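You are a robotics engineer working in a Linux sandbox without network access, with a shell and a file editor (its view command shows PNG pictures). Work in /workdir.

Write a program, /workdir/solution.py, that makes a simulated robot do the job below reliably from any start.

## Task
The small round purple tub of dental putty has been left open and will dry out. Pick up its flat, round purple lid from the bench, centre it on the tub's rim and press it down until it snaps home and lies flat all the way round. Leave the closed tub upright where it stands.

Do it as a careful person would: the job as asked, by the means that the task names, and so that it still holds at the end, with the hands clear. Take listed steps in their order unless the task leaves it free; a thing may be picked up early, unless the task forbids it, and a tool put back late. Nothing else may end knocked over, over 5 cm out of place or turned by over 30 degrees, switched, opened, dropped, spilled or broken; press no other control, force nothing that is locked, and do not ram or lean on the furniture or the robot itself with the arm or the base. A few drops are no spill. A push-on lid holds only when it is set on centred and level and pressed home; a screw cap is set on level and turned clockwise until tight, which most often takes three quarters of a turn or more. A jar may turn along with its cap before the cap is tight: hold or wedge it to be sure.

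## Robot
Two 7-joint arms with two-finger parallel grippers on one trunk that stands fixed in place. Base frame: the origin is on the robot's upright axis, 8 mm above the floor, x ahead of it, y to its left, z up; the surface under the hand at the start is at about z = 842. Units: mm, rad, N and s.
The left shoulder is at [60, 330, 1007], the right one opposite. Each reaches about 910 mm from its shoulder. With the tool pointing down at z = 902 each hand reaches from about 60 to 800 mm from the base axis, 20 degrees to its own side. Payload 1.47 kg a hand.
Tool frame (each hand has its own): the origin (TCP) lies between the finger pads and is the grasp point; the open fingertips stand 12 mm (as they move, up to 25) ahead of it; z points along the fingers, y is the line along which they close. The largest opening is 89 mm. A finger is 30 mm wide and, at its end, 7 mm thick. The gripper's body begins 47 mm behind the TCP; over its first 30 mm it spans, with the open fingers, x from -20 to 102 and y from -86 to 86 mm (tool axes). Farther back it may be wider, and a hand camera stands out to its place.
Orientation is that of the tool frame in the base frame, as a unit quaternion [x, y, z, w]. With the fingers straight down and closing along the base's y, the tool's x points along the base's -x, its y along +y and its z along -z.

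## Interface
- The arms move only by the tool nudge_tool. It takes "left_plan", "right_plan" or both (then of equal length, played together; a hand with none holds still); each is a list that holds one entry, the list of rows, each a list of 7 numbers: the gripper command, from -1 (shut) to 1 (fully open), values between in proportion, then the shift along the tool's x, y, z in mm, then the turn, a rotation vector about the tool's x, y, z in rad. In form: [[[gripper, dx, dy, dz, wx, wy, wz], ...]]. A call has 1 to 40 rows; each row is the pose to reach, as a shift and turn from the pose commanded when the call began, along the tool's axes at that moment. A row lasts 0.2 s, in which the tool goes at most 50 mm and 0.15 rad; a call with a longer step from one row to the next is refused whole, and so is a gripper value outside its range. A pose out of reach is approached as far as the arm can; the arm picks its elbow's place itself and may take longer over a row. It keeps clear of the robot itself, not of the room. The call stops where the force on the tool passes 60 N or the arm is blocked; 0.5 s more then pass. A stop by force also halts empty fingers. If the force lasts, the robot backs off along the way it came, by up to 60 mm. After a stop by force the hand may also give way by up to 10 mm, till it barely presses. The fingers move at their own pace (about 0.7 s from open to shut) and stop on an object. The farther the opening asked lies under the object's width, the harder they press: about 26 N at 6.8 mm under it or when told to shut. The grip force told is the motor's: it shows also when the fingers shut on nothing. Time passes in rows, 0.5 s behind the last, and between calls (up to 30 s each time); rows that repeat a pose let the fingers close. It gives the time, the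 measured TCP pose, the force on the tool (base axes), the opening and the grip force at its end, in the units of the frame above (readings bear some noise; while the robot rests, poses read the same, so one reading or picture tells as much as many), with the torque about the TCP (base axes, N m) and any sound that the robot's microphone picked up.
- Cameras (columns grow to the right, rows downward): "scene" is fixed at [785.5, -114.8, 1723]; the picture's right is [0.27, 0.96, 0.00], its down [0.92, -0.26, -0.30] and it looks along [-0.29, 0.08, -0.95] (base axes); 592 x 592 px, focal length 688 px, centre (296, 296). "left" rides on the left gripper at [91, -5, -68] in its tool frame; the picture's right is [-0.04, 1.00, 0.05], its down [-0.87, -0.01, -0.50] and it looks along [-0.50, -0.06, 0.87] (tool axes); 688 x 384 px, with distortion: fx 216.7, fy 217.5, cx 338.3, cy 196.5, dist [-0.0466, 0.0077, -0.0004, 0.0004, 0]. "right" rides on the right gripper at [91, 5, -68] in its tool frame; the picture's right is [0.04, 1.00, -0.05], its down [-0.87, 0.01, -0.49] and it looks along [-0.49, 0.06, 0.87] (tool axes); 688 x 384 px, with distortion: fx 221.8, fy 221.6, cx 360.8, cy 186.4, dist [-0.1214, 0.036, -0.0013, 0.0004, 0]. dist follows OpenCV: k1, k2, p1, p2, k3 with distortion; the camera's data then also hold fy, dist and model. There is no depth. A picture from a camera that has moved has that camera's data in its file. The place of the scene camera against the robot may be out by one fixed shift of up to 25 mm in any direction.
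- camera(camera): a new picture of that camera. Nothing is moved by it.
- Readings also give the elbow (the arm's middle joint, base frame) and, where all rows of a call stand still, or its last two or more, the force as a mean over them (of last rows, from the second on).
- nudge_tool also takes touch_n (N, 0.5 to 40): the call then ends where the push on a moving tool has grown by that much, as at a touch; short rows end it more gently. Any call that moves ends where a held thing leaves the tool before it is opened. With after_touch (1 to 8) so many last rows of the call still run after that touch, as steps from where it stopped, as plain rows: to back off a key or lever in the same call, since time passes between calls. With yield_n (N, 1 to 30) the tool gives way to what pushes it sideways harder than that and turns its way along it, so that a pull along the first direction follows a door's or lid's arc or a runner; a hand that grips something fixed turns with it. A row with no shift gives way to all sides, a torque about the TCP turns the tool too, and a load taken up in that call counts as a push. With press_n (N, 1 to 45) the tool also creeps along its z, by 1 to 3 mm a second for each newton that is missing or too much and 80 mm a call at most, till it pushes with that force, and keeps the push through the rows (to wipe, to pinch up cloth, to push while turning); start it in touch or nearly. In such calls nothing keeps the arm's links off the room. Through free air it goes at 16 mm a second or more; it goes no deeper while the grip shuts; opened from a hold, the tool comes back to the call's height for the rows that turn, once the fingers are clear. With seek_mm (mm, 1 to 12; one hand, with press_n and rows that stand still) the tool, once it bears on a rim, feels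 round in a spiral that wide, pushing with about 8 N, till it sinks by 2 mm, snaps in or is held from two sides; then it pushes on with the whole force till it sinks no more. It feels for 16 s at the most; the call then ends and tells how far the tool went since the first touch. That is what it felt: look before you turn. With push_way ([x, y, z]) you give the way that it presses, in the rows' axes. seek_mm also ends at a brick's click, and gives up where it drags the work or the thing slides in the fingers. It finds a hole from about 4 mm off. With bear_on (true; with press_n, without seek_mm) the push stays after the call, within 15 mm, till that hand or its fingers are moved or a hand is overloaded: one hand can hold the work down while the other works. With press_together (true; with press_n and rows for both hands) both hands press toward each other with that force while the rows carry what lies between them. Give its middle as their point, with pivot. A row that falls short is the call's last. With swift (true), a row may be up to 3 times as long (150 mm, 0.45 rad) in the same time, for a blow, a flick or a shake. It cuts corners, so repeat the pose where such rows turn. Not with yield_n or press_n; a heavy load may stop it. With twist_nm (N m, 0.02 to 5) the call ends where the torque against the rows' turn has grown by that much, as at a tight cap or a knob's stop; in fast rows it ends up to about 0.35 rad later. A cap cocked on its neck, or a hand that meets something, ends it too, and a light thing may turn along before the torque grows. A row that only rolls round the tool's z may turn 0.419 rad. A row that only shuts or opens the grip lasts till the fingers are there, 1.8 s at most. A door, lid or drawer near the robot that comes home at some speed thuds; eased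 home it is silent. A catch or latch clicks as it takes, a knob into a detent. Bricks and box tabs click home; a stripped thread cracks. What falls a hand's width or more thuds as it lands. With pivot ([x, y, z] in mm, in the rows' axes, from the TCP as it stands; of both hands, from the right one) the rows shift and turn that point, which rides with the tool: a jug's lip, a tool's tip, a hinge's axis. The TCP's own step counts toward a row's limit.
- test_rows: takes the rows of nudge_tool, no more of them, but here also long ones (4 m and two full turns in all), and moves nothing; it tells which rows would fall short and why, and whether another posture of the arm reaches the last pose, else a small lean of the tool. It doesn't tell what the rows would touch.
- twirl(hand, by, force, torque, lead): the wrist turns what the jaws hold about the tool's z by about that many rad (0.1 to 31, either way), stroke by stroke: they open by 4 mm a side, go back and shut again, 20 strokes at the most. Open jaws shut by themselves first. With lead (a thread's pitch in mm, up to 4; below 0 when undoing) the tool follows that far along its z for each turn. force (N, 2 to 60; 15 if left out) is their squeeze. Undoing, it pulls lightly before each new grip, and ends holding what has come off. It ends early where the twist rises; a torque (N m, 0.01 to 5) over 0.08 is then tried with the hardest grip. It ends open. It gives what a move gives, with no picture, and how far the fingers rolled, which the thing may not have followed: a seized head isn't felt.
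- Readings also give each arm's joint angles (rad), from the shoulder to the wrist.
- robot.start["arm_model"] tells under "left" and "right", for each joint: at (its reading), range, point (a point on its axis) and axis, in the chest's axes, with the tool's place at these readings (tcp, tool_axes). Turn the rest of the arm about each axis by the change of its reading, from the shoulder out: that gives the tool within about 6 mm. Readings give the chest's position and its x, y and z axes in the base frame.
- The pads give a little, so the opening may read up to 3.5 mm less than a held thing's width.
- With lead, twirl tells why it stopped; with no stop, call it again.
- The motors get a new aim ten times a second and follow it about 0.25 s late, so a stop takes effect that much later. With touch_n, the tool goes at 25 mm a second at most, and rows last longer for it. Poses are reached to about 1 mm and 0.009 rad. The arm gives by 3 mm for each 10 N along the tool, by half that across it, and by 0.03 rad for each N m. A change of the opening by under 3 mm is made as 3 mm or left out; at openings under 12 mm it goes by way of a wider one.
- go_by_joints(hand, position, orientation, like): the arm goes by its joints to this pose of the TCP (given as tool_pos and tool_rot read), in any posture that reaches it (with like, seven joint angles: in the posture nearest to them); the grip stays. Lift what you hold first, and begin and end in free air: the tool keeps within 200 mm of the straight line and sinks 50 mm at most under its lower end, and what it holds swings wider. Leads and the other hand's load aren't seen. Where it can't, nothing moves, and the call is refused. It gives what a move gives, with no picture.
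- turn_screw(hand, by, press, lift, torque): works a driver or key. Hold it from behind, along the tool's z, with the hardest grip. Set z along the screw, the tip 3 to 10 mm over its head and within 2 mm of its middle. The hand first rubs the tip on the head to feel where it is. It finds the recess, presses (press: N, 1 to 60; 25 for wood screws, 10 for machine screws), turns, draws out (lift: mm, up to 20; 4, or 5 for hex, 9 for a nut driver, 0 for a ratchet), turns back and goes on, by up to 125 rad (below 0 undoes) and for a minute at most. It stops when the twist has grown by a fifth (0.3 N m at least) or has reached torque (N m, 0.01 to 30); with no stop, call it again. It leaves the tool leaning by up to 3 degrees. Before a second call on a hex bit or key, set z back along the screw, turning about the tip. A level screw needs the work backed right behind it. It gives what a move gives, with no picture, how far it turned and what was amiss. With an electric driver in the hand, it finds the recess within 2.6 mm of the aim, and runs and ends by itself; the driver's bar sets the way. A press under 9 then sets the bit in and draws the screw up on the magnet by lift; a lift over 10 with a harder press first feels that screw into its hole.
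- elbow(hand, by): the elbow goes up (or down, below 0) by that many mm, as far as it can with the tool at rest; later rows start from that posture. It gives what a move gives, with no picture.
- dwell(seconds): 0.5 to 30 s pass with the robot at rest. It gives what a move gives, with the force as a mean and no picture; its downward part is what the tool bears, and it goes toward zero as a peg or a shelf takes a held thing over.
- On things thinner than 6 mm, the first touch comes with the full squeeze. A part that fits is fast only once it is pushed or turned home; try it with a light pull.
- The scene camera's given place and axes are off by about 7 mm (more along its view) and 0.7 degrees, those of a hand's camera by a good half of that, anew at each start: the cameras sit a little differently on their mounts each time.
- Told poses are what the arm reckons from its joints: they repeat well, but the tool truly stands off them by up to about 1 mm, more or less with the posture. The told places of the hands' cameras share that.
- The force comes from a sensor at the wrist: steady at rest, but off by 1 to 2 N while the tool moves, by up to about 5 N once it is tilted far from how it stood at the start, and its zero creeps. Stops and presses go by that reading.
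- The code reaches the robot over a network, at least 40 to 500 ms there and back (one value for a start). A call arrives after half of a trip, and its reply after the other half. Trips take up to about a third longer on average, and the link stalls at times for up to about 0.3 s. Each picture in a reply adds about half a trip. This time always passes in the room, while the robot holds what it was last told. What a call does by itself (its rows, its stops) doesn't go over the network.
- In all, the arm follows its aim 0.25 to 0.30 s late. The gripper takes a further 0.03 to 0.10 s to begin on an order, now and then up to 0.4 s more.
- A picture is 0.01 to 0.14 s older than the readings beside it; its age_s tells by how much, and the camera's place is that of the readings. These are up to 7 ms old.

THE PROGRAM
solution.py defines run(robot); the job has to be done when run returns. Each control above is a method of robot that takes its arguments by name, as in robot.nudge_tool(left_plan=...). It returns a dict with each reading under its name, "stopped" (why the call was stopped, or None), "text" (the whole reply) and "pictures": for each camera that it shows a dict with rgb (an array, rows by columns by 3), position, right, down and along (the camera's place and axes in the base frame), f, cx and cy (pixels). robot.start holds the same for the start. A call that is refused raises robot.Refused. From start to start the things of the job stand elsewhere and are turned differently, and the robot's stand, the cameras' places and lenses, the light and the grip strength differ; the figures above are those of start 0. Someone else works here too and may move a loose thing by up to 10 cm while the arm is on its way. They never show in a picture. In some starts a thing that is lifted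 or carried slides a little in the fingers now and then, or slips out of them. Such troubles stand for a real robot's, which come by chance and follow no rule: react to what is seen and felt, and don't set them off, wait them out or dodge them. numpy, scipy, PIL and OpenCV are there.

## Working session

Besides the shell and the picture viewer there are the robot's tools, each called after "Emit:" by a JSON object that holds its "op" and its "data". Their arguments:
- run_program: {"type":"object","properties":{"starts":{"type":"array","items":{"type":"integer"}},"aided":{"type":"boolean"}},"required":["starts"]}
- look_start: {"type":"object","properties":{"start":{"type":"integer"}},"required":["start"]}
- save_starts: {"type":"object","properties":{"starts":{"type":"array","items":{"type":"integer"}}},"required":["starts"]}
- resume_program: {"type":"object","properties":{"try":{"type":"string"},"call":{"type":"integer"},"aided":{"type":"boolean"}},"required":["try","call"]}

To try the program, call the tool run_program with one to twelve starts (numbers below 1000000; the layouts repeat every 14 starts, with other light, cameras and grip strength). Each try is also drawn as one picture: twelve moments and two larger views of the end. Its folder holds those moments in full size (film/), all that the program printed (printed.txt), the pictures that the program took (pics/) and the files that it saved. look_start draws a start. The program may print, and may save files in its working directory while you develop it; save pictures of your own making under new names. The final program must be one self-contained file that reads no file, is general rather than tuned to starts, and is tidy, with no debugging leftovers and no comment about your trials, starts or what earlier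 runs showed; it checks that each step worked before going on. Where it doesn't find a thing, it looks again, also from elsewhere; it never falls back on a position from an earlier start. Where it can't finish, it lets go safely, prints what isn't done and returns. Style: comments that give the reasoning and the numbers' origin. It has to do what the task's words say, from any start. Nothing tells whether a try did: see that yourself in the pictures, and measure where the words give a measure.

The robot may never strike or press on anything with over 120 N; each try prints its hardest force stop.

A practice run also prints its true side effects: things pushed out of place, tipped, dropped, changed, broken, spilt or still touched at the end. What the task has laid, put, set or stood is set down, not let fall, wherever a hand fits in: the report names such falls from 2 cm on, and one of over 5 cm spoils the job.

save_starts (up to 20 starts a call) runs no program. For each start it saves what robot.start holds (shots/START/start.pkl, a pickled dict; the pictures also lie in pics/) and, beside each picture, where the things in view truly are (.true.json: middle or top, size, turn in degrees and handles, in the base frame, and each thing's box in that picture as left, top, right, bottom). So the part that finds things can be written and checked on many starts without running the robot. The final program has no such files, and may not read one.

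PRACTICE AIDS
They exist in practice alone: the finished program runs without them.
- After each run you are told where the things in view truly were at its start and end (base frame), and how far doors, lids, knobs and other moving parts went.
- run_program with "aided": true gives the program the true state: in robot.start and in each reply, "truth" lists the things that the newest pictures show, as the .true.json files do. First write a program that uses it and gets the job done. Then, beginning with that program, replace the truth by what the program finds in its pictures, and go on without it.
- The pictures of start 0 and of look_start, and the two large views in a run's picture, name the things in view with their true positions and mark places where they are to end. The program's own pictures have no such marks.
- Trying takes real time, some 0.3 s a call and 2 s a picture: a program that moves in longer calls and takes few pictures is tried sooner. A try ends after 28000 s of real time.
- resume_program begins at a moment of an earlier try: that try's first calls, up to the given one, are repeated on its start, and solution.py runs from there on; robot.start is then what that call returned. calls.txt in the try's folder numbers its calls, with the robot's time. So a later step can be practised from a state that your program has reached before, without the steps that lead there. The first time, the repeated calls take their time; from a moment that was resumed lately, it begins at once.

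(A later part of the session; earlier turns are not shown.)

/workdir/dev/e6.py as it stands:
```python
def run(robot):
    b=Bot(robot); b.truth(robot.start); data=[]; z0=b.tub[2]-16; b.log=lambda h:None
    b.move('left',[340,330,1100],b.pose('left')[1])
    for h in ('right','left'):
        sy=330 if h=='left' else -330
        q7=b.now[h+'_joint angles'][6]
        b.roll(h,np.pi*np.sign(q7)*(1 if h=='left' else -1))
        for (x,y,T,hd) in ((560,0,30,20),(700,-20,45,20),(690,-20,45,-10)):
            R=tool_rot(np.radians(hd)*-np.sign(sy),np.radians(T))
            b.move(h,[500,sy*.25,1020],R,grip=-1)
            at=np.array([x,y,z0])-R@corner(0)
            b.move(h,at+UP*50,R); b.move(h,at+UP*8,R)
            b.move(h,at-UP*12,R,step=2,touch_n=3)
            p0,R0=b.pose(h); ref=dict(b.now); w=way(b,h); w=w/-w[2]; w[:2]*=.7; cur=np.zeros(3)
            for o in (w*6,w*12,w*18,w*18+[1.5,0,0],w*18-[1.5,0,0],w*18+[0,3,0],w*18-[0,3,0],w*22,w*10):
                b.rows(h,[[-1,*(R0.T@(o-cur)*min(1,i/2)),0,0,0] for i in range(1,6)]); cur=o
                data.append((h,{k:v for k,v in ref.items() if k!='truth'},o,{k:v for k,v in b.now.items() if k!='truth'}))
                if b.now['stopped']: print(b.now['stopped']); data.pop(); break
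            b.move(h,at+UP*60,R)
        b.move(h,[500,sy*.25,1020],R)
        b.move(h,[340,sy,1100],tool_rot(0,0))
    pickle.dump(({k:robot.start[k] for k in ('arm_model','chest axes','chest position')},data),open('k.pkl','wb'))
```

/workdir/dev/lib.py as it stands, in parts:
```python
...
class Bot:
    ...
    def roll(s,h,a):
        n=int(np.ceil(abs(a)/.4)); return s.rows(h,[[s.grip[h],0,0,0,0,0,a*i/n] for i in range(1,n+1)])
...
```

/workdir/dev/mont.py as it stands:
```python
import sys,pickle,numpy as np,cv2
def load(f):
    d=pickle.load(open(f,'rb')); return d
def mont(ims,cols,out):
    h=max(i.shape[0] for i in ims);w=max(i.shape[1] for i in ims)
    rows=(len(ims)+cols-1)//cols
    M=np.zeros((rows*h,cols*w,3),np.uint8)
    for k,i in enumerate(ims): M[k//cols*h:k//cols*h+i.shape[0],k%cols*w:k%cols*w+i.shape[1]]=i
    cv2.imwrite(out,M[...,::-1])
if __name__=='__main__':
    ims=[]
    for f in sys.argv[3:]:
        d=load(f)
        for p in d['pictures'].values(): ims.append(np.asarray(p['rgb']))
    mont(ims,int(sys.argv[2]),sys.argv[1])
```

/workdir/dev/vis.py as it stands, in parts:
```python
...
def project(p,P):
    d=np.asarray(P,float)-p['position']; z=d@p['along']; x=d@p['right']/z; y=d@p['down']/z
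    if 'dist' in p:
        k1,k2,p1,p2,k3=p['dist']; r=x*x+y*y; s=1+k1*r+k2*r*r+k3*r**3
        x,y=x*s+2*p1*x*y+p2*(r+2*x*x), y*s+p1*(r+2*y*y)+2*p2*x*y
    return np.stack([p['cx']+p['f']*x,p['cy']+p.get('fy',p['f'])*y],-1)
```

View /workdir/dev/m0.png

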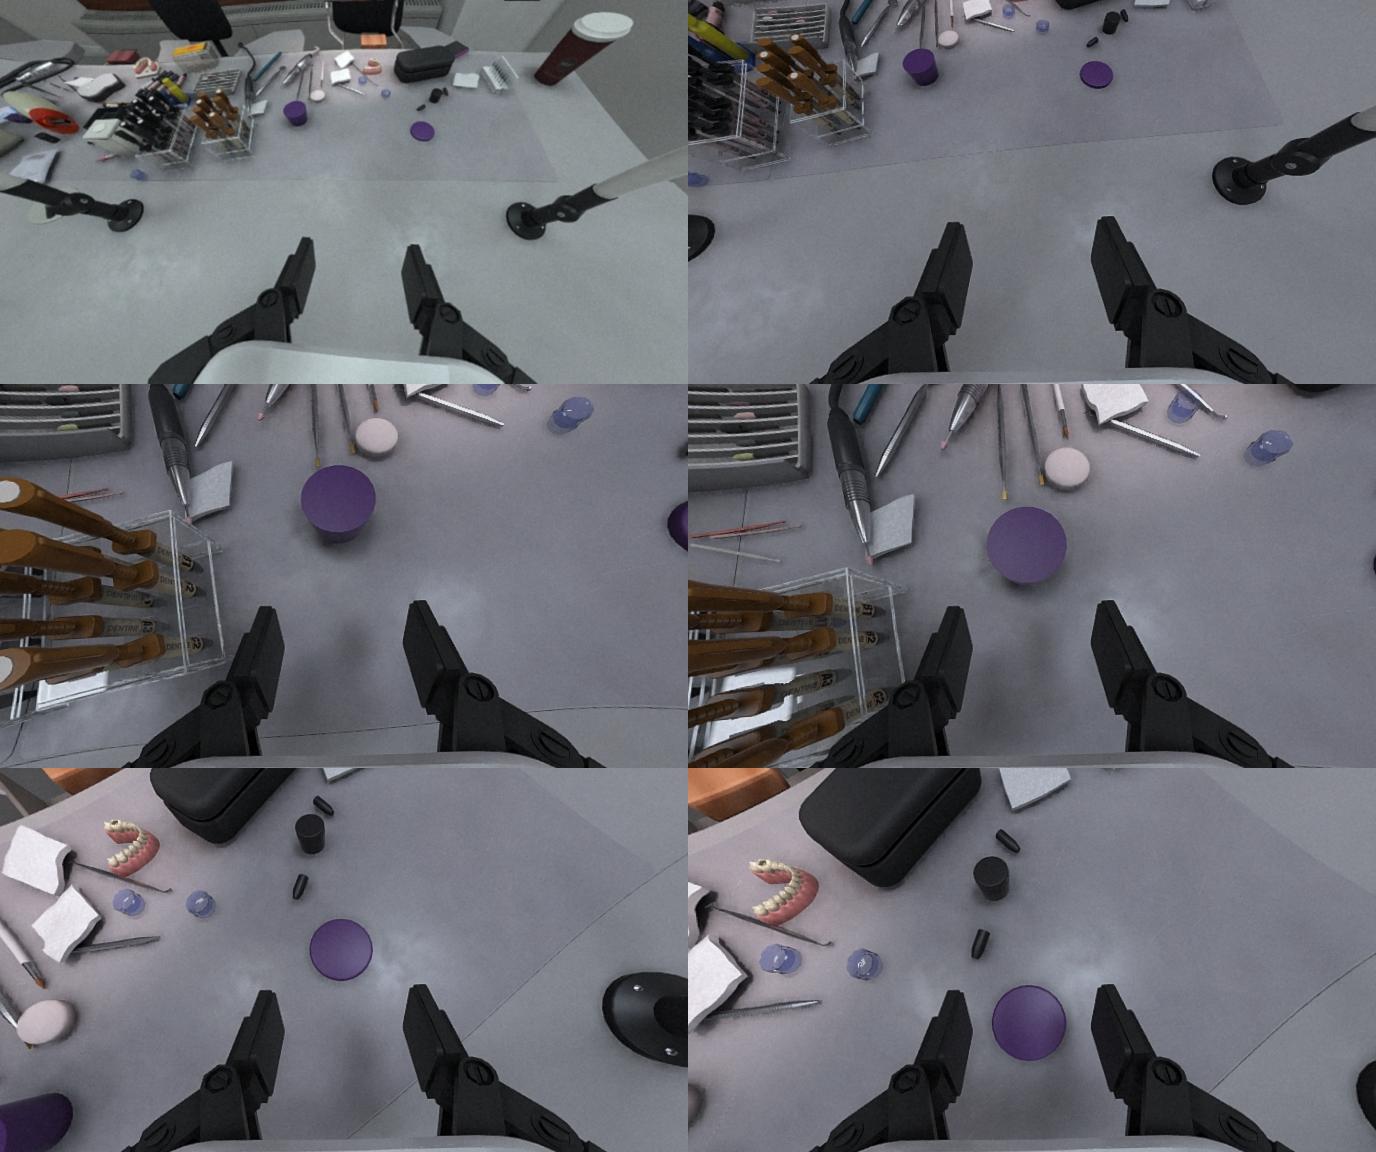

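View /workdir/dev/m1.png

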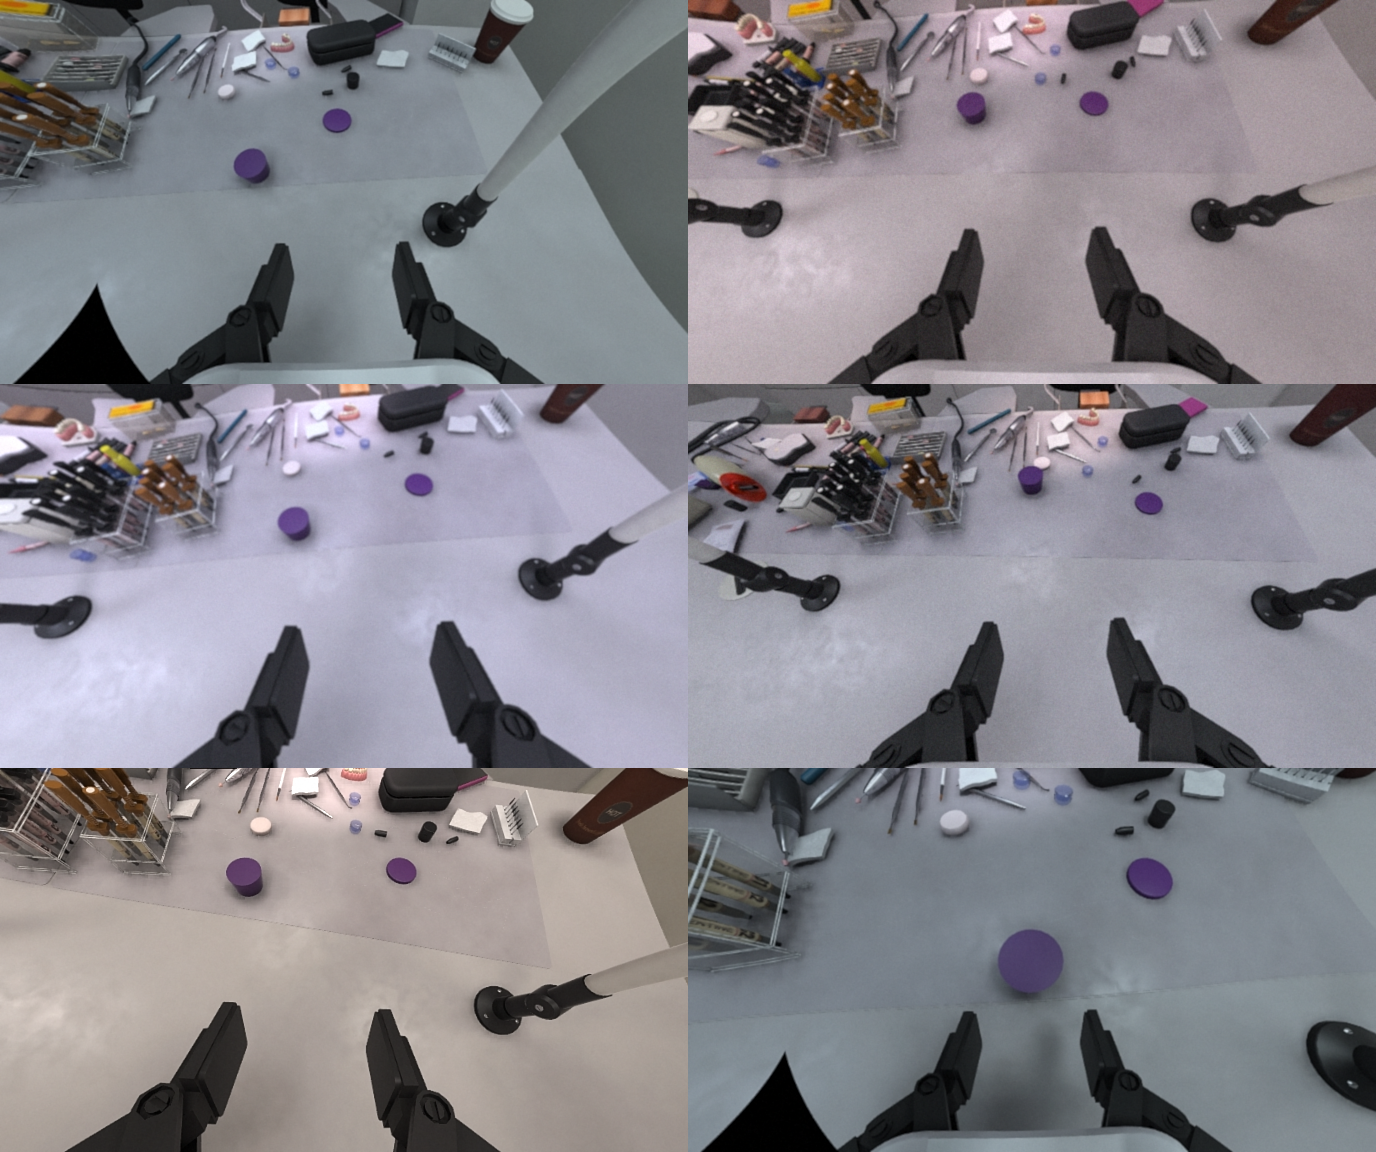

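```bash
cd /workdir && cat > dev/z.py <<'E'
import sys; sys.path.insert(0,'dev')
from mont import *; from vis import project
from scipy.spatial.transform import Rotation as Rot
ims=[]
for s in (8,3,10,16):
    for n,name in (('lidB','putty tub lid'),('tub95','putty tub'),('left_gate','putty tub'),('left_gate','putty tub lid')):
        d=load(f'runs/010_start{s}/{n}.pkl'); p=d['pictures']['left']
        c=[o['centre'] for o in d['truth'] if o['name']==name][0]
        u,v=project(p,c).astype(int); r=56 if 'gate' not in n else 28
        im=np.pad(p['rgb'],((60,60),(60,60),(0,0)))[v+60-r:v+60+r,u+60-r:u+60+r]
        ims.append(cv2.resize(im,(336,336),interpolation=cv2.INTER_NEAREST))
mont(ims,4,'dev/m0.png')
ims=[]
def tip(o): return 12+np.sqrt(55**2-(35.5-(89-o)/2)**2)-42
for s in (8,16,1):
    d=load(f'runs/010_start{s}/left_gate.pkl'); p=d['pictures']['left']
    R=Rot.from_quat(d['left_tool_rot']).as_matrix(); t=np.array(d['left_tool_pos']); o=d['left_opening']
    for sg in (-1,1):
        u,v=project(p,t+R@[0,sg*36,5]).astype(int); r=56
        im=np.pad(p['rgb'],((60,60),(60,60),(0,0)))[v+60-r:v+60+r,u+60-r:u+60+r]
        im=cv2.resize((255*(im/255.)**.55).astype(np.uint8),(448,448),interpolation=cv2.INTER_CUBIC)
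        for P in ([-15,o/2,tip(o)],[15,o/2,tip(o)],[16,o/2+2,tip(o)],[16,o/2+7,tip(o)],[-15,o/2,tip(o)-30],[16,o/2+7,tip(o)-30]):
            q=(project(p,t+R@(np.array(P)*[1,sg,1]))-[u-r,v-r]+.5)*4-.5
            cv2.circle(im,tuple(q.round().astype(int)),2,(255,0,0),-1)
        ims.append(im)
mont(ims[0::2]+ims[1::2],3,'dev/m1.png')
E
python dev/z.py
```

```text
(no output)
```

View /workdir/dev/m0.png

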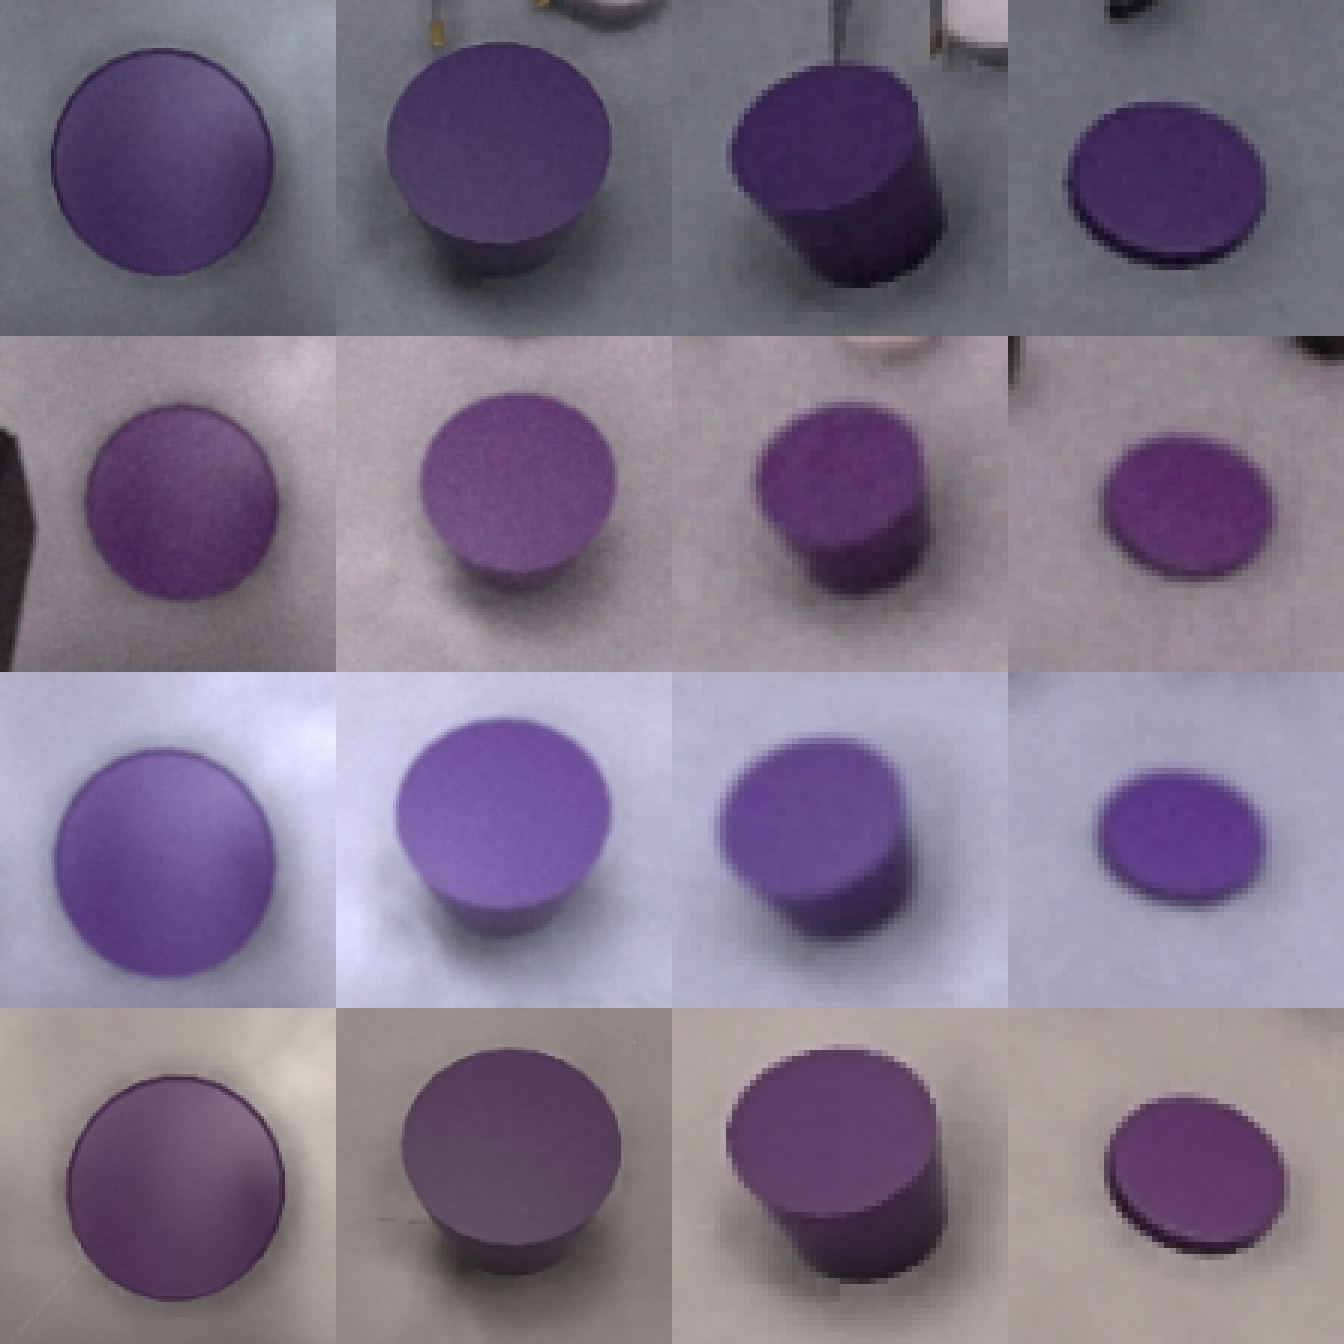

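View /workdir/dev/m1.png

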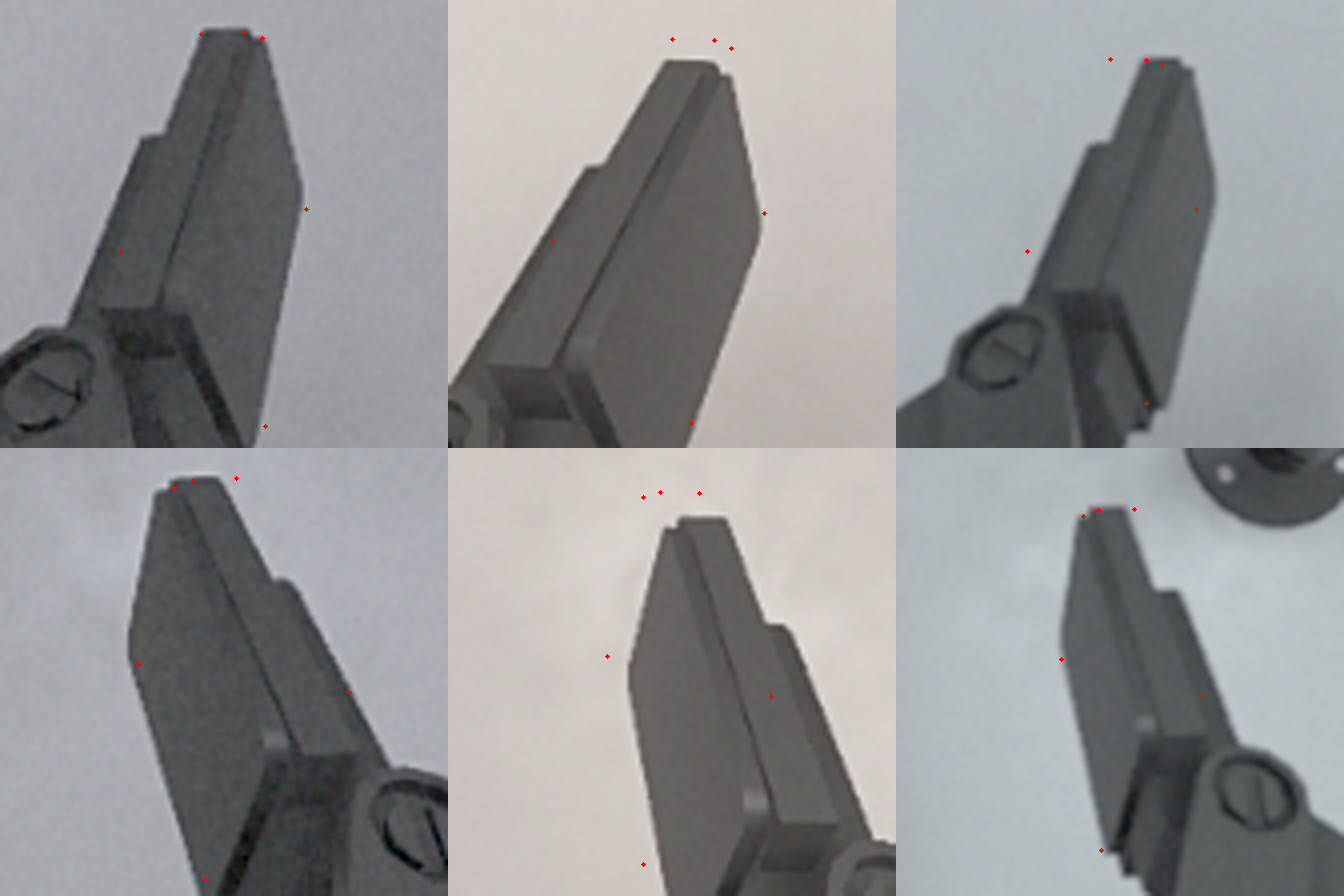

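```bash
cd /workdir && cat > dev/v1.py <<'E'
import cv2
import numpy as np
from scipy import ndimage
from scipy.optimize import least_squares
from scipy.spatial.transform import Rotation
UP=np.array([0,0,1.])
def finger_tip(o): return np.sqrt(55**2-(o/2-9)**2)-30

class View:
    def __init__(self, picture, shift=0.0):
        self.rgb = np.asarray(picture["rgb"], np.float32)
        self.eye = np.asarray(picture["position"], float) + shift
        self.axes = np.array([picture[k] for k in ("right", "down", "along")], float)
        self.lens = np.array([[picture["f"], 0, picture["cx"]],
                              [0, picture.get("fy", picture["f"]), picture["cy"]], [0, 0, 1.0]])
        self.dist = np.asarray(picture.get("dist", np.zeros(5)), float)

    def pixels(self, points):
        local = (np.reshape(points, (-1, 3)) - self.eye) @ self.axes.T
        return cv2.projectPoints(local, np.zeros(3), np.zeros(3), self.lens, self.dist)[0][:, 0]

    def rays(self, pixels):
        pixels = np.asarray(pixels, float).reshape(-1, 1, 2)
        flat = cv2.undistortPointsIter(pixels, self.lens, self.dist, None, None, (cv2.TERM_CRITERIA_COUNT, 30, 0))[:, 0]
        return np.column_stack([flat, np.ones(len(flat))]) @ self.axes

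    def profiles(self, pixels, normals, steps):
        at = pixels[:, None] + steps[:, None] * normals[:, None]
        return np.stack([ndimage.map_coordinates(self.rgb[..., c], [at[..., 1], at[..., 0]], order=1, mode="nearest") for c in range(3)], -1)

    def purple(self):
        log = np.log(cv2.GaussianBlur(self.rgb, (0, 0), 1.0) + 8)
        red, blue = log[..., 0] - log[..., 1], log[..., 2] - log[..., 1]
        lit = log[..., 1] > np.percentile(log[..., 1], 40)
        red, blue = red - np.median(red[lit]), blue - np.median(blue[lit])
        self.red,self.blue=red,blue
        mask = (red > 0.07) & (blue > 0.13) & (red > 0.3 * blue) & (red < 1.0 * blue)
        return ndimage.binary_fill_holes(ndimage.binary_opening(mask, iterations=2))

    def outlines(self):
        found = []
        for contour in cv2.findContours(self.purple().astype(np.uint8), cv2.RETR_EXTERNAL, cv2.CHAIN_APPROX_NONE)[0]:
            if cv2.contourArea(contour) < 120: continue
            line = ndimage.gaussian_filter1d(contour[:, 0].astype(float), 2.5, axis=0, mode="wrap")
            along = np.roll(line, -2, 0) - np.roll(line, 2, 0)
            normals = along[:, ::-1] * [-1, 1] / (np.linalg.norm(along, axis=1, keepdims=True)+1e-9)
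            steps = np.arange(-6, 4.01, 0.1)
            colours = ndimage.gaussian_filter1d(self.profiles(line, normals, steps), 1.0, axis=0, mode="wrap")
            change = colours[:, -15:].mean(1) - colours[:, :15].mean(1)
            slope = ndimage.gaussian_filter1d(np.einsum("nsc,nc->ns", colours, change), 6, axis=1, order=1, mode="nearest")
            edge = line + steps[slope.argmax(1), None] * normals
            inside = np.all((edge > 5) & (edge < np.array(self.rgb.shape[1::-1]) - 6), axis=1)
            if inside.sum() > 30: found.append(edge[inside])
        return found

def finger_edges(o):
    t=finger_tip(o); y=o/2
    E=[((-15,y,t-25),(-15,y,t-3)),((-12,y,t),(12,y,t)),((16,y+3.2,t),(16,y+5.8,t)),((16,y+7,t-2),(16,y+7,t-10))]
    return [(np.array(a)*[1,s,1],np.array(b)*[1,s,1])[::s] for a,b in E for s in (1,-1)]

def calibrate(picture,tcp,R,o,dbg=False):
    E=finger_edges(o)
    pts=np.concatenate([np.linspace(a,b,10) for a,b in E]); dirs=np.repeat([(b-a)/np.linalg.norm(b-a) for a,b in E],10,0)
    view=View(picture); shift=np.zeros(3)
    px=lambda s,d=0: view.pixels(tcp+(pts+d-s)@R.T)
    for reach in (20,10,4,3):
        p=px(shift); al=px(shift,dirs)-p; n=al[:,::-1]*[1,-1]/np.linalg.norm(al,axis=1,keepdims=True)
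        steps=np.arange(-reach,reach+.01,.1)
        sl=ndimage.gaussian_filter1d(view.profiles(p,n,steps).mean(2),7,axis=1,order=1,mode='nearest')*10
        e=p+steps[sl.argmax(1),None]*n; ok=sl.max(1)>.4*np.percentile(sl.max(1),80)
        f=least_squares(lambda s: np.r_[((px(s)-e)*n).sum(1)[ok],s*.05],shift,loss='soft_l1',f_scale=.3); shift=f.x
    res=((px(shift)-e)*n).sum(1)
    if dbg: print('  cal',shift.round(2),ok.sum(),res.reshape(8,10).mean(1).round(2))
    return shift

def gap(view,rays,foot,prof):
    h=np.linspace(prof[0][0],prof[1][0],17); r=np.linspace(prof[0][1],prof[1][1],17)
    depth=(foot[2]+h-view.eye[2])/rays[:,2:]
    off=view.eye[:2]+depth[...,None]*rays[:,None,:2]-foot[:2]
    return ((np.linalg.norm(off,axis=2)-r)/depth).min(1)*view.lens[0,0]
E
cat > dev/t1.py <<'E'
import sys,os; sys.path.insert(0,'dev')
from v1 import *; from mont import *
np.set_printoptions(precision=2,suppress=True,linewidth=200)
LID=[(0.5,27),(5,27)]
for s in (1,3,8,10,14,16):
    print('start',s)
    for n in ('right_gate','left_gate','tub95','tub60','lidA','lidB'):
        f=f'runs/010_start{s}/{n}.pkl'
        if not os.path.exists(f): continue
        d=load(f); h='right' if 'right' in n else 'left'; p=d['pictures'][h]
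        R=Rotation.from_quat(d[h+'_tool_rot']).as_matrix(); t=np.array(d[h+'_tool_pos'])
        if 'gate' in n: sh=calibrate(p,t,R,d[h+'_opening'],True)
        v=View(p,R@sh); outs=v.outlines(); line=f'  {n} {len(outs)} '
        for o in d['truth']:
            if 'putty' not in o['name']: continue
            lid='lid' in o['name']
            if 'gate' not in n and lid!=('lid' in n): continue
            c=np.r_[o['centre'][:2],o['foot_top_z'][0]]
            e=min(outs,key=lambda e:np.linalg.norm(e.mean(0)-v.pixels(o['centre'])[0])); rays=v.rays(e)
            f=least_squares(lambda x:np.r_[gap(v,rays,x[:3],LID if lid else [(0,x[3]),(32,26)]),(x[3]-23)*.05],np.r_[c,23],loss='soft_l1',f_scale=.3)
            line+=f"| {'lid' if lid else 'tub'} {f.x[:3]-c} {'' if lid else round(f.x[3],1)} rms {np.std(f.fun):.2f} "
        print(line)
E
python dev/t1.py
```

```text
start 1
  cal [ 0.93 -1.56  6.15] 80 [ 0.59  0.61 -0.39 -0.61  0.16  0.15 -0.03 -0.06]
  right_gate 2 | tub [ 3.28  0.7  -2.52] 21.6 rms 0.28 | lid [ 4.99 -0.36 -4.24]  rms 0.10 
  cal [ 5.87 -1.41 -7.15] 80 [ 0.5   0.5  -0.18 -0.16 -0.03  0.18  0.04  0.05]
  left_gate 2 | tub [ 2.68  3.09 -3.99] 21.6 rms 0.14 | lid [ 5.03  2.42 -5.41]  rms 0.08 
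  tub95 2 | tub [ 1.44  1.55 -1.83] 15.5 rms 0.16 
  tub60 2 | tub [ 1.41  1.52 -2.07] 21.9 rms 0.11 
  lidA 1 | lid [ 2.21  1.28 -2.38]  rms 0.09 
  lidB 1 | lid [ 1.5   0.71 -3.16]  rms 0.11 
start 3
  cal [ 4.87 -4.35 -2.94] 80 [ 0.83  0.13 -0.51 -0.18 -0.12  0.92 -0.   -0.09]
  right_gate 2 | tub [ 1.53  1.3  -4.15] 21.6 rms 0.15 | lid [ 4.08 -0.1  -4.03]  rms 0.08 
  cal [ 0.11 -4.89  1.28] 80 [ 0.79  0.75 -0.42 -0.1   0.01  0.17 -0.03  0.12]
  left_gate 2 | tub [ 7.88  4.74 -6.86] 22.0 rms 0.16 | lid [ 6.47  1.31 -5.2 ]  rms 0.10 
  tub95 2 | tub [ 2.61  1.56 -2.45] 15.5 rms 1.06 
  tub60 2 | tub [ 2.19  1.16 -2.79] 22.2 rms 0.25 
  lidA 2 | lid [ 3.34 -0.28 -3.23]  rms 0.11 
  lidB 1 | lid [ 3.05 -0.1  -3.45]  rms 0.15 
start 8
  cal [ 4.69 -1.67 -4.84] 80 [ 0.42  0.6  -0.18 -0.2   0.31 -0.09  0.04  0.05]
  right_gate 2 | tub [ 6.66  1.31 -2.91] 21.3 rms 0.14 | lid [ 6.08 -1.6  -6.25]  rms 0.12 
  cal [ 1.53  0.89 -2.79] 80 [ 0.37  0.58 -0.51 -0.49  0.35  0.04 -0.08 -0.05]
  left_gate 2 | tub [ 2.2   1.44 -3.45] 21.3 rms 0.17 | lid [ 3.1   0.47 -5.1 ]  rms 0.09 
  tub95 2 | tub [ 2.22  1.2  -2.95] 21.5 rms 1.76 
  tub60 1 | tub [ 2.11  1.19 -2.82] 20.2 rms 0.21 
  lidA 2 | lid [ 1.73  0.2  -3.61]  rms 0.09 
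  lidB 1 | lid [ 1.74  0.48 -3.12]  rms 0.11 
start 10
  cal [-3.56  3.39  6.22] 80 [ 0.81  0.36 -0.67 -0.66  0.04  0.76 -0.05 -0.13]
  right_gate 2 | tub [ 4.75 -1.98 -2.96] 21.9 rms 0.17 | lid [ 4.53 -3.56  0.08]  rms 0.15 
  cal [-4.06  1.47 10.3 ] 80 [ 1.14  0.64 -0.47 -0.06 -0.09  0.5  -0.03  0.12]
  left_gate 2 | tub [ 3.57  1.99 -6.96] 21.5 rms 0.08 | lid [ 7.52 -1.84 -9.06]  rms 0.12 
  tub95 2 | tub [ 1.9   0.01 -2.21] 22.0 rms 1.38 
  tub60 2 | tub [ 1.58 -0.45 -1.85] 22.0 rms 0.15 
  lidA 1 | lid [ 2.17 -0.12 -2.07]  rms 0.08 
  lidB 1 | lid [ 1.17 -0.63 -1.9 ]  rms 0.12 
start 14
  cal [0.73 0.33 4.57] 80 [ 0.18  0.74 -0.03 -0.52  1.22 -0.19  0.05 -0.02]
  right_gate 2 | tub [ 5.47 -1.19 -3.41] 21.6 rms 0.33 
  cal [1.4  1.87 1.14] 80 [ 0.5   0.84 -0.25 -0.2   0.55 -0.1  -0.01  0.05]
  left_gate 2 | tub [ 4.58 -0.02 -4.24] 21.3 rms 0.33 | lid [ 4.88 -2.68 -5.22]  rms 0.11 
  tub95 2 | tub [ 1.18 -0.56 -3.82] 14.3 rms 1.05 
  tub60 2 | tub [ 1.7  -0.5  -4.24] 21.0 rms 0.15 
start 16
  cal [-2.21 -3.94  5.52] 80 [ 0.85  0.65 -0.36 -0.24  0.2   0.07 -0.01  0.01]
  right_gate 2 | tub [ 6.52  0.6  -5.28] 21.6 rms 0.12 | lid [ 6.28 -2.78 -4.16]  rms 0.11 
  cal [-1.54 -1.44  5.5 ] 80 [ 0.2   0.67 -0.23 -0.78  0.76 -0.01 -0.1  -0.06]
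  left_gate 2 | tub [ 3.5  -0.53 -2.06] 21.6 rms 0.19 | lid [ 1.88 -1.3  -0.93]  rms 0.12 
  tub95 2 | tub [ 1.91 -0.29 -1.13] 21.6 rms 1.92 
  tub60 2 | tub [ 1.78 -0.29 -1.49] 21.1 rms 0.14 
  lidA 1 | lid [ 0.42 -1.76 -2.72]  rms 0.09 
  lidB 1 | lid [ 0.94 -0.93 -2.77]  rms 0.10 
```

```bash
cd /workdir && cat > dev/t2.py <<'E'
import sys,os; sys.path.insert(0,'dev')
from v1 import *; from mont import *
import v1
np.set_printoptions(precision=2,suppress=True,linewidth=200)
def fedges(picture,tcp,R,o):
    shift=calibrate(picture,tcp,R,o)
    E=finger_edges(o)
    pts=np.concatenate([np.linspace(a,b,10) for a,b in E]); dirs=np.repeat([(b-a)/np.linalg.norm(b-a) for a,b in E],10,0)
    view=View(picture); px=lambda s,d=0: view.pixels(tcp+(pts+d-s)@R.T)
    p=px(shift); al=px(shift,dirs)-p; n=al[:,::-1]*[1,-1]/np.linalg.norm(al,axis=1,keepdims=True)
    steps=np.arange(-4,4.01,.1)
    sl=ndimage.gaussian_filter1d(view.profiles(p,n,steps).mean(2),7,axis=1,order=1,mode='nearest')*10
    return shift,pts,p+steps[sl.argmax(1),None]*n,n
D=[]
for s in (1,3,8,10,14,16):
    obs=[]
    for n in ('left_gate','tub95','tub60','lidA','lidB'):
        f=f'runs/010_start{s}/{n}.pkl'
        if not os.path.exists(f): continue
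        d=load(f); h='left'; p=d['pictures'][h]
        R=Rotation.from_quat(d[h+'_tool_rot']).as_matrix(); t=np.array(d[h+'_tool_pos'])
        if 'gate' in n: F=(View(p),t,R,*fedges(p,t,R,d[h+'_opening'])); sh=F[3]
        v=View(p); outs=v.outlines()
        for o in d['truth']:
            if 'putty' not in o['name']: continue
            lid='lid' in o['name']
            if 'gate' not in n and lid!=('lid' in n): continue
            c=np.r_[o['centre'][:2],o['foot_top_z'][0]]
            e=min(outs,key=lambda e:np.linalg.norm(e.mean(0)-v.pixels(o['centre'])[0]))[::2]
            obs.append((v,R,v.rays(e+.5),c,lid))
    D.append((F,obs))
import copy
def res(x):
    g=x[:12]; out=[]
    for k,(F,obs) in enumerate(D):
        y=x[12+12*k:24+12*k]; sh=y[:3]; Q=Rotation.from_rotvec(y[3:6]/1000).as_matrix()
        v,t,R,_,pts,e,n=F; w=copy.copy(v); w.eye=v.eye+R@sh; w.axes=v.axes@(R@Q@R.T).T
        P=pts.copy().reshape(4,2,10,3); sg=np.array([1,-1])[:,None]
        P[0,...,0]+=g[0]; P[:2,...,1]+=g[1]*sg; P[1,...,2]+=g[2]; P[2,...,2]+=g[3]; P[3,...,1]+=g[4]*sg
        out.append((((w.pixels(t+P.reshape(-1,3)@R.T)-.5-e)*n).sum(1)+g[5])/.3)
        for v,R,rays,c,lid in obs:
            w=copy.copy(v); w.eye=v.eye+R@sh
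            cc=c+(y[6:9] if lid else y[9:12])
            out.append((gap(w,rays@(R@Q@R.T).T,cc,[(g[9],27),(g[6],27)] if lid else [(0,g[7]),(32,26+g[10])])-g[8])/.4)
        out+= [sh/4,y[3:6]/5,y[6:]/.6]
    out.append(g[:5]/1); out.append([g[5]/.2,g[8]/.2,g[11],g[10]/.2])
    return np.concatenate(out)
x0=np.r_[0,0,0,0,0,0,5,21.5,0,.5,0,0,np.concatenate([np.r_[F[3],np.zeros(9)] for F,_ in D])]
f=least_squares(res,x0,loss='soft_l1',f_scale=1.5,max_nfev=40)
print('xlow,yin,zpad,ztop,yout,fbias,lidh,rbot,bias,lidh0,rtop',f.x[:12]); print(f.x[12:].reshape(-1,12))
E
time python dev/t2.py
cat > dev/z.py <<'E'
import sys; sys.path.insert(0,'dev')
from mont import *; from v1 import *
ims=[]
for s in (8,3,10,16):
        d=load(f'runs/010_start{s}/tub95.pkl'); p=d['pictures']['left']; w=View(p)
        c=[o['centre'] for o in d['truth'] if o['name']=='putty tub'][0]
        u,v=w.pixels(c)[0].astype(int); r=56
        im=np.pad(p['rgb'],((60,60),(60,60),(0,0)))[v+60-r:v+60+r,u+60-r:u+60+r]
        im=cv2.resize(im,(336,336),interpolation=cv2.INTER_NEAREST)
        for e in w.outlines():
            for q in (e-[u-r,v-r]+.5)*3-.5: cv2.circle(im,tuple(q.round().astype(int)),1,(255,255,0),-1)
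        ims.append(im)
mont(ims,4,'dev/m0.png')
E
python dev/z.py
```

```text
xlow,yin,zpad,ztop,yout,fbias,lidh,rbot,bias,lidh0,rtop [ 0.47 -0.18 -1.04 -1.84  0.21 -0.57  3.87 20.32 -0.08 -0.32 -0.05  0.  ]
[[ 5.78 -1.19 -9.   -0.37  0.68  5.02  0.23  1.53  0.06 -0.3   1.2  -0.24]
 [ 0.08 -5.37 -0.45 -3.01 -0.36  0.45  1.51  0.54 -0.58  0.42  1.05 -0.7 ]
 [ 1.22  0.81 -5.07  1.77  5.17  0.01  0.61  1.05 -0.3   0.46  1.22 -0.56]
 [-4.67  1.8   7.99 -0.76  9.07  6.86  0.72 -0.02  1.18  0.06 -0.61  0.52]
 [ 1.6   1.29 -0.45  0.9  -2.   -4.08 -0.2  -0.72  0.06 -0.02 -0.47 -2.91]
 [-1.42 -0.97  3.89  6.96 -1.18  2.18 -0.42 -0.01 -0.07 -0.04  0.01  0.41]]
real	0m4.751s
user	0m6.259s
sys	0m0.212s
```

View /workdir/dev/m0.png

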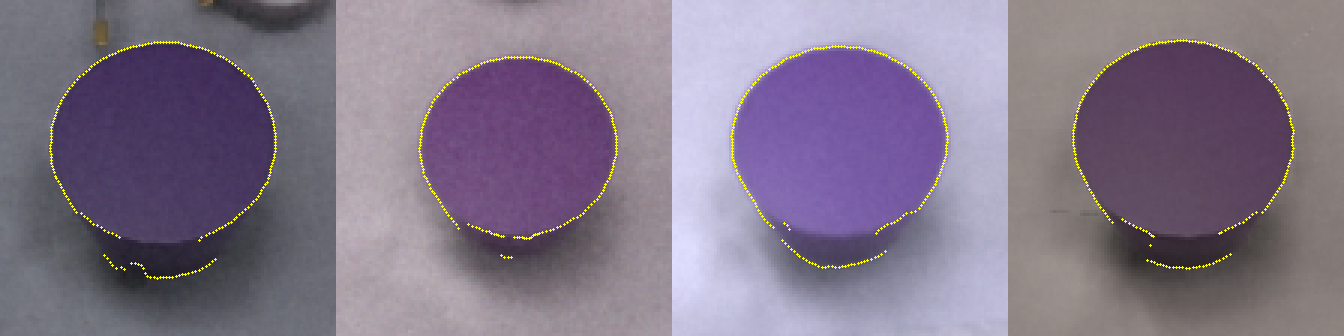

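```bash
cd /workdir && sed -i 's#\[g\[5\]/.2,g\[8\]/.2,g\[11\],g\[10\]/.2\]#[g[5]*1e3,g[8]*1e3,g[11],g[10]*1e3,(g[7]-21.5)*1e3]#' dev/t2.py && python dev/t2.py; sed 's/v.rays(e+.5)/v.rays(e)/; s/-.5-e)/-e)/' dev/t2.py > dev/t3.py; python dev/t3.py; python - <<'E'
import pickle
for n in ('left_gate','tub95','tub60'):
    d=pickle.load(open(f'/workdir/runs/010_start14/{n}.pkl','rb'))
    print([o for o in d['truth'] if 'putty' in o['name']], d['left_tool_pos'], d['left_opening'])
E
```

```text
xlow,yin,zpad,ztop,yout,fbias,lidh,rbot,bias,lidh0,rtop [-0.2   0.57 -0.17 -1.67  0.28 -0.    4.15 21.5  -0.    0.31 -0.   -0.  ]
[[ 6.73 -1.48 -9.21 -1.74 -0.17  3.17  0.48  1.23  0.17  0.33  1.16 -0.17]
 [ 0.96 -5.63 -0.51 -3.98 -1.8  -0.97  1.72  0.32 -0.58  1.01  1.05 -0.74]
 [ 1.98  0.61 -5.23  0.74  4.03 -1.08  0.76  0.86 -0.26  1.16  1.2  -0.76]
 [-3.95  1.55  7.97 -1.88  7.62  5.23  0.87 -0.21  1.1   0.62 -0.62  0.41]
 [ 2.49  1.23 -0.5   0.52 -3.93 -4.55 -0.28 -0.85 -0.06  0.58 -0.5  -3.11]
 [-0.66 -1.11  3.79  6.   -2.49  1.01 -0.3  -0.25 -0.07  0.55 -0.03  0.28]]
xlow,yin,zpad,ztop,yout,fbias,lidh,rbot,bias,lidh0,rtop [-0.19  0.56 -0.46 -1.99  0.25 -0.    4.38 21.5  -0.    0.58 -0.    0.  ]
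[[ 6.59 -1.45 -9.47 -3.34 -1.93  2.05  0.32  1.34  0.13  0.15  1.19 -0.09]
 [ 0.81 -5.61 -0.75 -5.66 -3.67 -2.2   1.57  0.45 -0.6   0.82  1.07 -0.68]
 [ 1.84  0.68 -5.52 -0.54  2.65 -1.73  0.64  1.   -0.29  0.99  1.22 -0.69]
 [-4.08  1.54  7.74 -3.62  5.66  3.99  0.71 -0.09  1.09  0.43 -0.59  0.48]
 [ 2.33  1.19 -0.74 -1.49 -5.75 -6.07 -0.24 -0.85  0.02  0.41 -0.47 -3.03]
 [-0.78 -1.06  3.49  4.37 -3.92  0.14 -0.42 -0.1  -0.07  0.38 -0.    0.36]]
[{'name': 'putty tub', 'centre': [818.0, 36.0, 858.0], 'size': [52.0, 52.0, 32.0], 'yaw': -164.0, 'tilt': 0, 'foot_top_z': [842.0, 874.0]}, {'name': 'putty tub lid', 'centre': [756.0, -196.0, 845.0], 'size': [54.0, 54.0, 6.0], 'yaw': 67.0, 'tilt': 0, 'foot_top_z': [842.0, 848.0]}] [479.3, -0.8, 1051.1] 63.9
[{'name': 'putty tub', 'centre': [818.0, 36.0, 858.0], 'size': [52.0, 52.0, 32.0], 'yaw': -164.0, 'tilt': 0, 'foot_top_z': [842.0, 874.0]}] [718.6, 37.7, 911.6] 63.9
[{'name': 'putty tub', 'centre': [818.0, 36.0, 858.0], 'size': [52.0, 52.0, 32.0], 'yaw': -164.0, 'tilt': 0, 'foot_top_z': [842.0, 874.0]}] [753.5, 34.9, 909.5] 63.9
```

```bash
cd /workdir && cat > dev/z.py <<'E'
import sys; sys.path.insert(0,'dev')
from mont import *; from v1 import *
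ims=[]
for s,n in ((14,'tub95'),(14,'tub60'),(16,'tub60'),(8,'tub60')):
        d=load(f'runs/010_start{s}/{n}.pkl'); p=d['pictures']['left']; w=View(p)
        c=[o['centre'] for o in d['truth'] if o['name']=='putty tub'][0]
        u,v=w.pixels(c)[0].astype(int); r=56
        im=np.pad(p['rgb'],((60,60),(60,60),(0,0)))[v+60-r:v+60+r,u+60-r:u+60+r]
        im=cv2.resize(im,(336,336),interpolation=cv2.INTER_NEAREST)
        for e in w.outlines():
            for q in (e[::3]-[u-r,v-r]+.5)*3-.5: cv2.circle(im,tuple(q.round().astype(int)),1,(255,255,0),-1)
        ims.append(im); print(p['f'],p['dist'])
mont(ims,4,'dev/m0.png')
E
python dev/z.py; python - <<'E'
import json,glob
for s in range(34):
    T={}
    for f in glob.glob(f'/workdir/shots/{s}/**/*.true.json',recursive=True):
        t=json.load(open(f)); t=t['things'] if isinstance(t,dict) else t
        for o in t:
            if 'putty' in o['name']: T[o['name']]=(o['centre'],o['size'])
    if s%14 in(0,1): print(s,T)
E
```

```text
200.4 [-0.0582  0.0138  0.0002  0.0012  0.    ]
200.4 [-0.0582  0.0138  0.0002  0.0012  0.    ]
218.5 [-0.0637  0.0258 -0.0002  0.0006  0.    ]
234.2 [-0.1117  0.0432  0.0014  0.0021  0.    ]
0 {'putty tub': ([818.0, 36.0, 858.0], [52.0, 52.0, 32.0])}
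1 {'putty tub': ([645.0, 144.0, 874.0], [52.0, 52.0, 32.0])}
14 {'putty tub': ([818.0, 36.0, 858.0], [52.0, 52.0, 32.0])}
15 {'putty tub': ([645.0, 144.0, 874.0], [52.0, 52.0, 32.0])}
28 {'putty tub': ([818.0, 36.0, 858.0], [52.0, 52.0, 32.0])}
29 {'putty tub': ([645.0, 144.0, 874.0], [52.0, 52.0, 32.0])}
```

View /workdir/dev/m0.png

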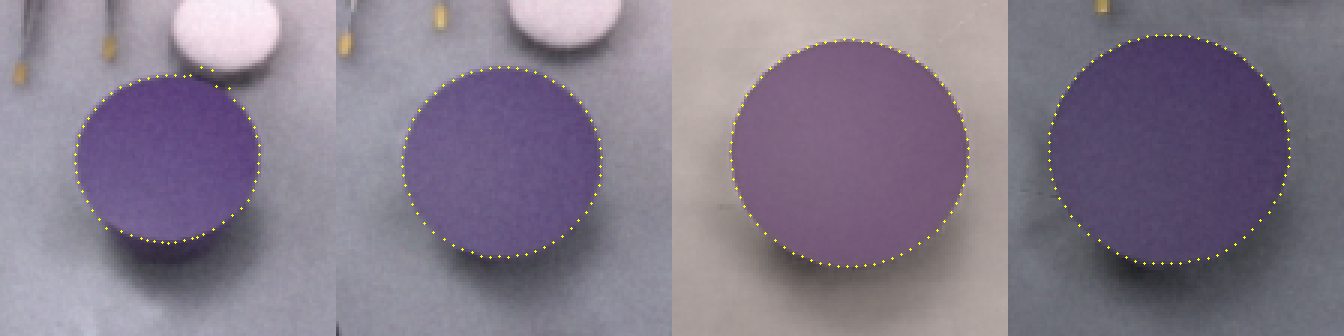

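```bash
cd /workdir && python - <<'E'
import json,glob,pickle,numpy as np
L=[];R=[]
for s in range(34):
    d=pickle.load(open(f'shots/{s}/start.pkl','rb')); L.append(d['left_tool_pos']+d['left_tool_rot']);R.append(d['right_tool_pos']+d['right_tool_rot'])
for A in (L,R): print(np.min(A,0),np.max(A,0))
for s in (1,5):
    T={}
    for f in glob.glob(f'/workdir/shots/{s}/**/*.true.json',recursive=True):
        t=json.load(open(f)); t=t['things'] if isinstance(t,dict) else t
        for o in t:
            if 'lamp' in o['name']: T[o['name']]={k:o[k] for k in o if k in('centre','pivot','handles','size')}
    print(s,T)
E
cat > dev/z.py <<'E'
import sys; sys.path.insert(0,'dev')
from mont import *; from v1 import *
ims=[]
for s in (1,3,8,10,14,16):
    d=load(f'runs/010_start{s}/left_gate.pkl'); p=d['pictures']['left']; w=View(p)
    z=[o['foot_top_z'][0] for o in d['truth'] if o['name']=='putty tub'][0]
    pur=w.purple()
    lum=np.log(cv2.GaussianBlur(w.rgb.mean(2),(0,0),1.)+8)
    edge=ndimage.morphological_gradient(lum,3)
    m=((edge>.17)|(lum<np.median(lum)-.7))&~ndimage.binary_dilation(pur,iterations=8)
    X,Y=np.meshgrid(np.arange(1000,440,-2.),np.arange(450,-450,-2.),indexing='ij')
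    uv=w.pixels(np.dstack([X,Y,X*0+z])).reshape(*X.shape,2).astype(np.float32)
    im=p['rgb'].copy(); im[m]=im[m]//2+np.array([127,0,0],np.uint8)
    ims.append(cv2.remap(im,uv[...,0],uv[...,1],cv2.INTER_NEAREST))
mont(ims,3,'dev/m0.png')
E
python dev/z.py
```

```text
[ 3.2750e+02  9.9900e+01  1.0361e+03 -2.0000e-03  1.0000e+00 -3.0000e-03
 -2.0000e-03] [4.6620e+02 6.6800e+02 1.1697e+03 2.0000e-03 1.0000e+00 1.0000e-03
 1.0000e-03]
[ 3.2550e+02 -2.5310e+02  1.0618e+03 -1.0000e-03  1.0000e+00 -1.0000e-03
  0.0000e+00] [ 4.3980e+02 -9.5000e+01  1.1688e+03  2.0000e-03  1.0000e+00  2.0000e-03
  1.0000e-03]
1 {'end lamp lower arm': {'centre': [580.0, -135.0, 1136.0], 'pivot': [551.0, -158.0, 933.0]}, 'end lamp swivel': {'centre': [551.0, -158.0, 904.0], 'pivot': [551.0, -158.0, 858.0]}, 'end lamp upper arm': {'centre': [726.0, -20.0, 1359.0], 'pivot': [617.0, -106.0, 1389.0]}}
5 {'end lamp lower arm': {'centre': [596.0, -250.0, 1125.0], 'pivot': [564.0, -270.0, 923.0]}, 'end lamp swivel': {'centre': [564.0, -270.0, 893.0], 'pivot': [564.0, -270.0, 848.0]}}
```

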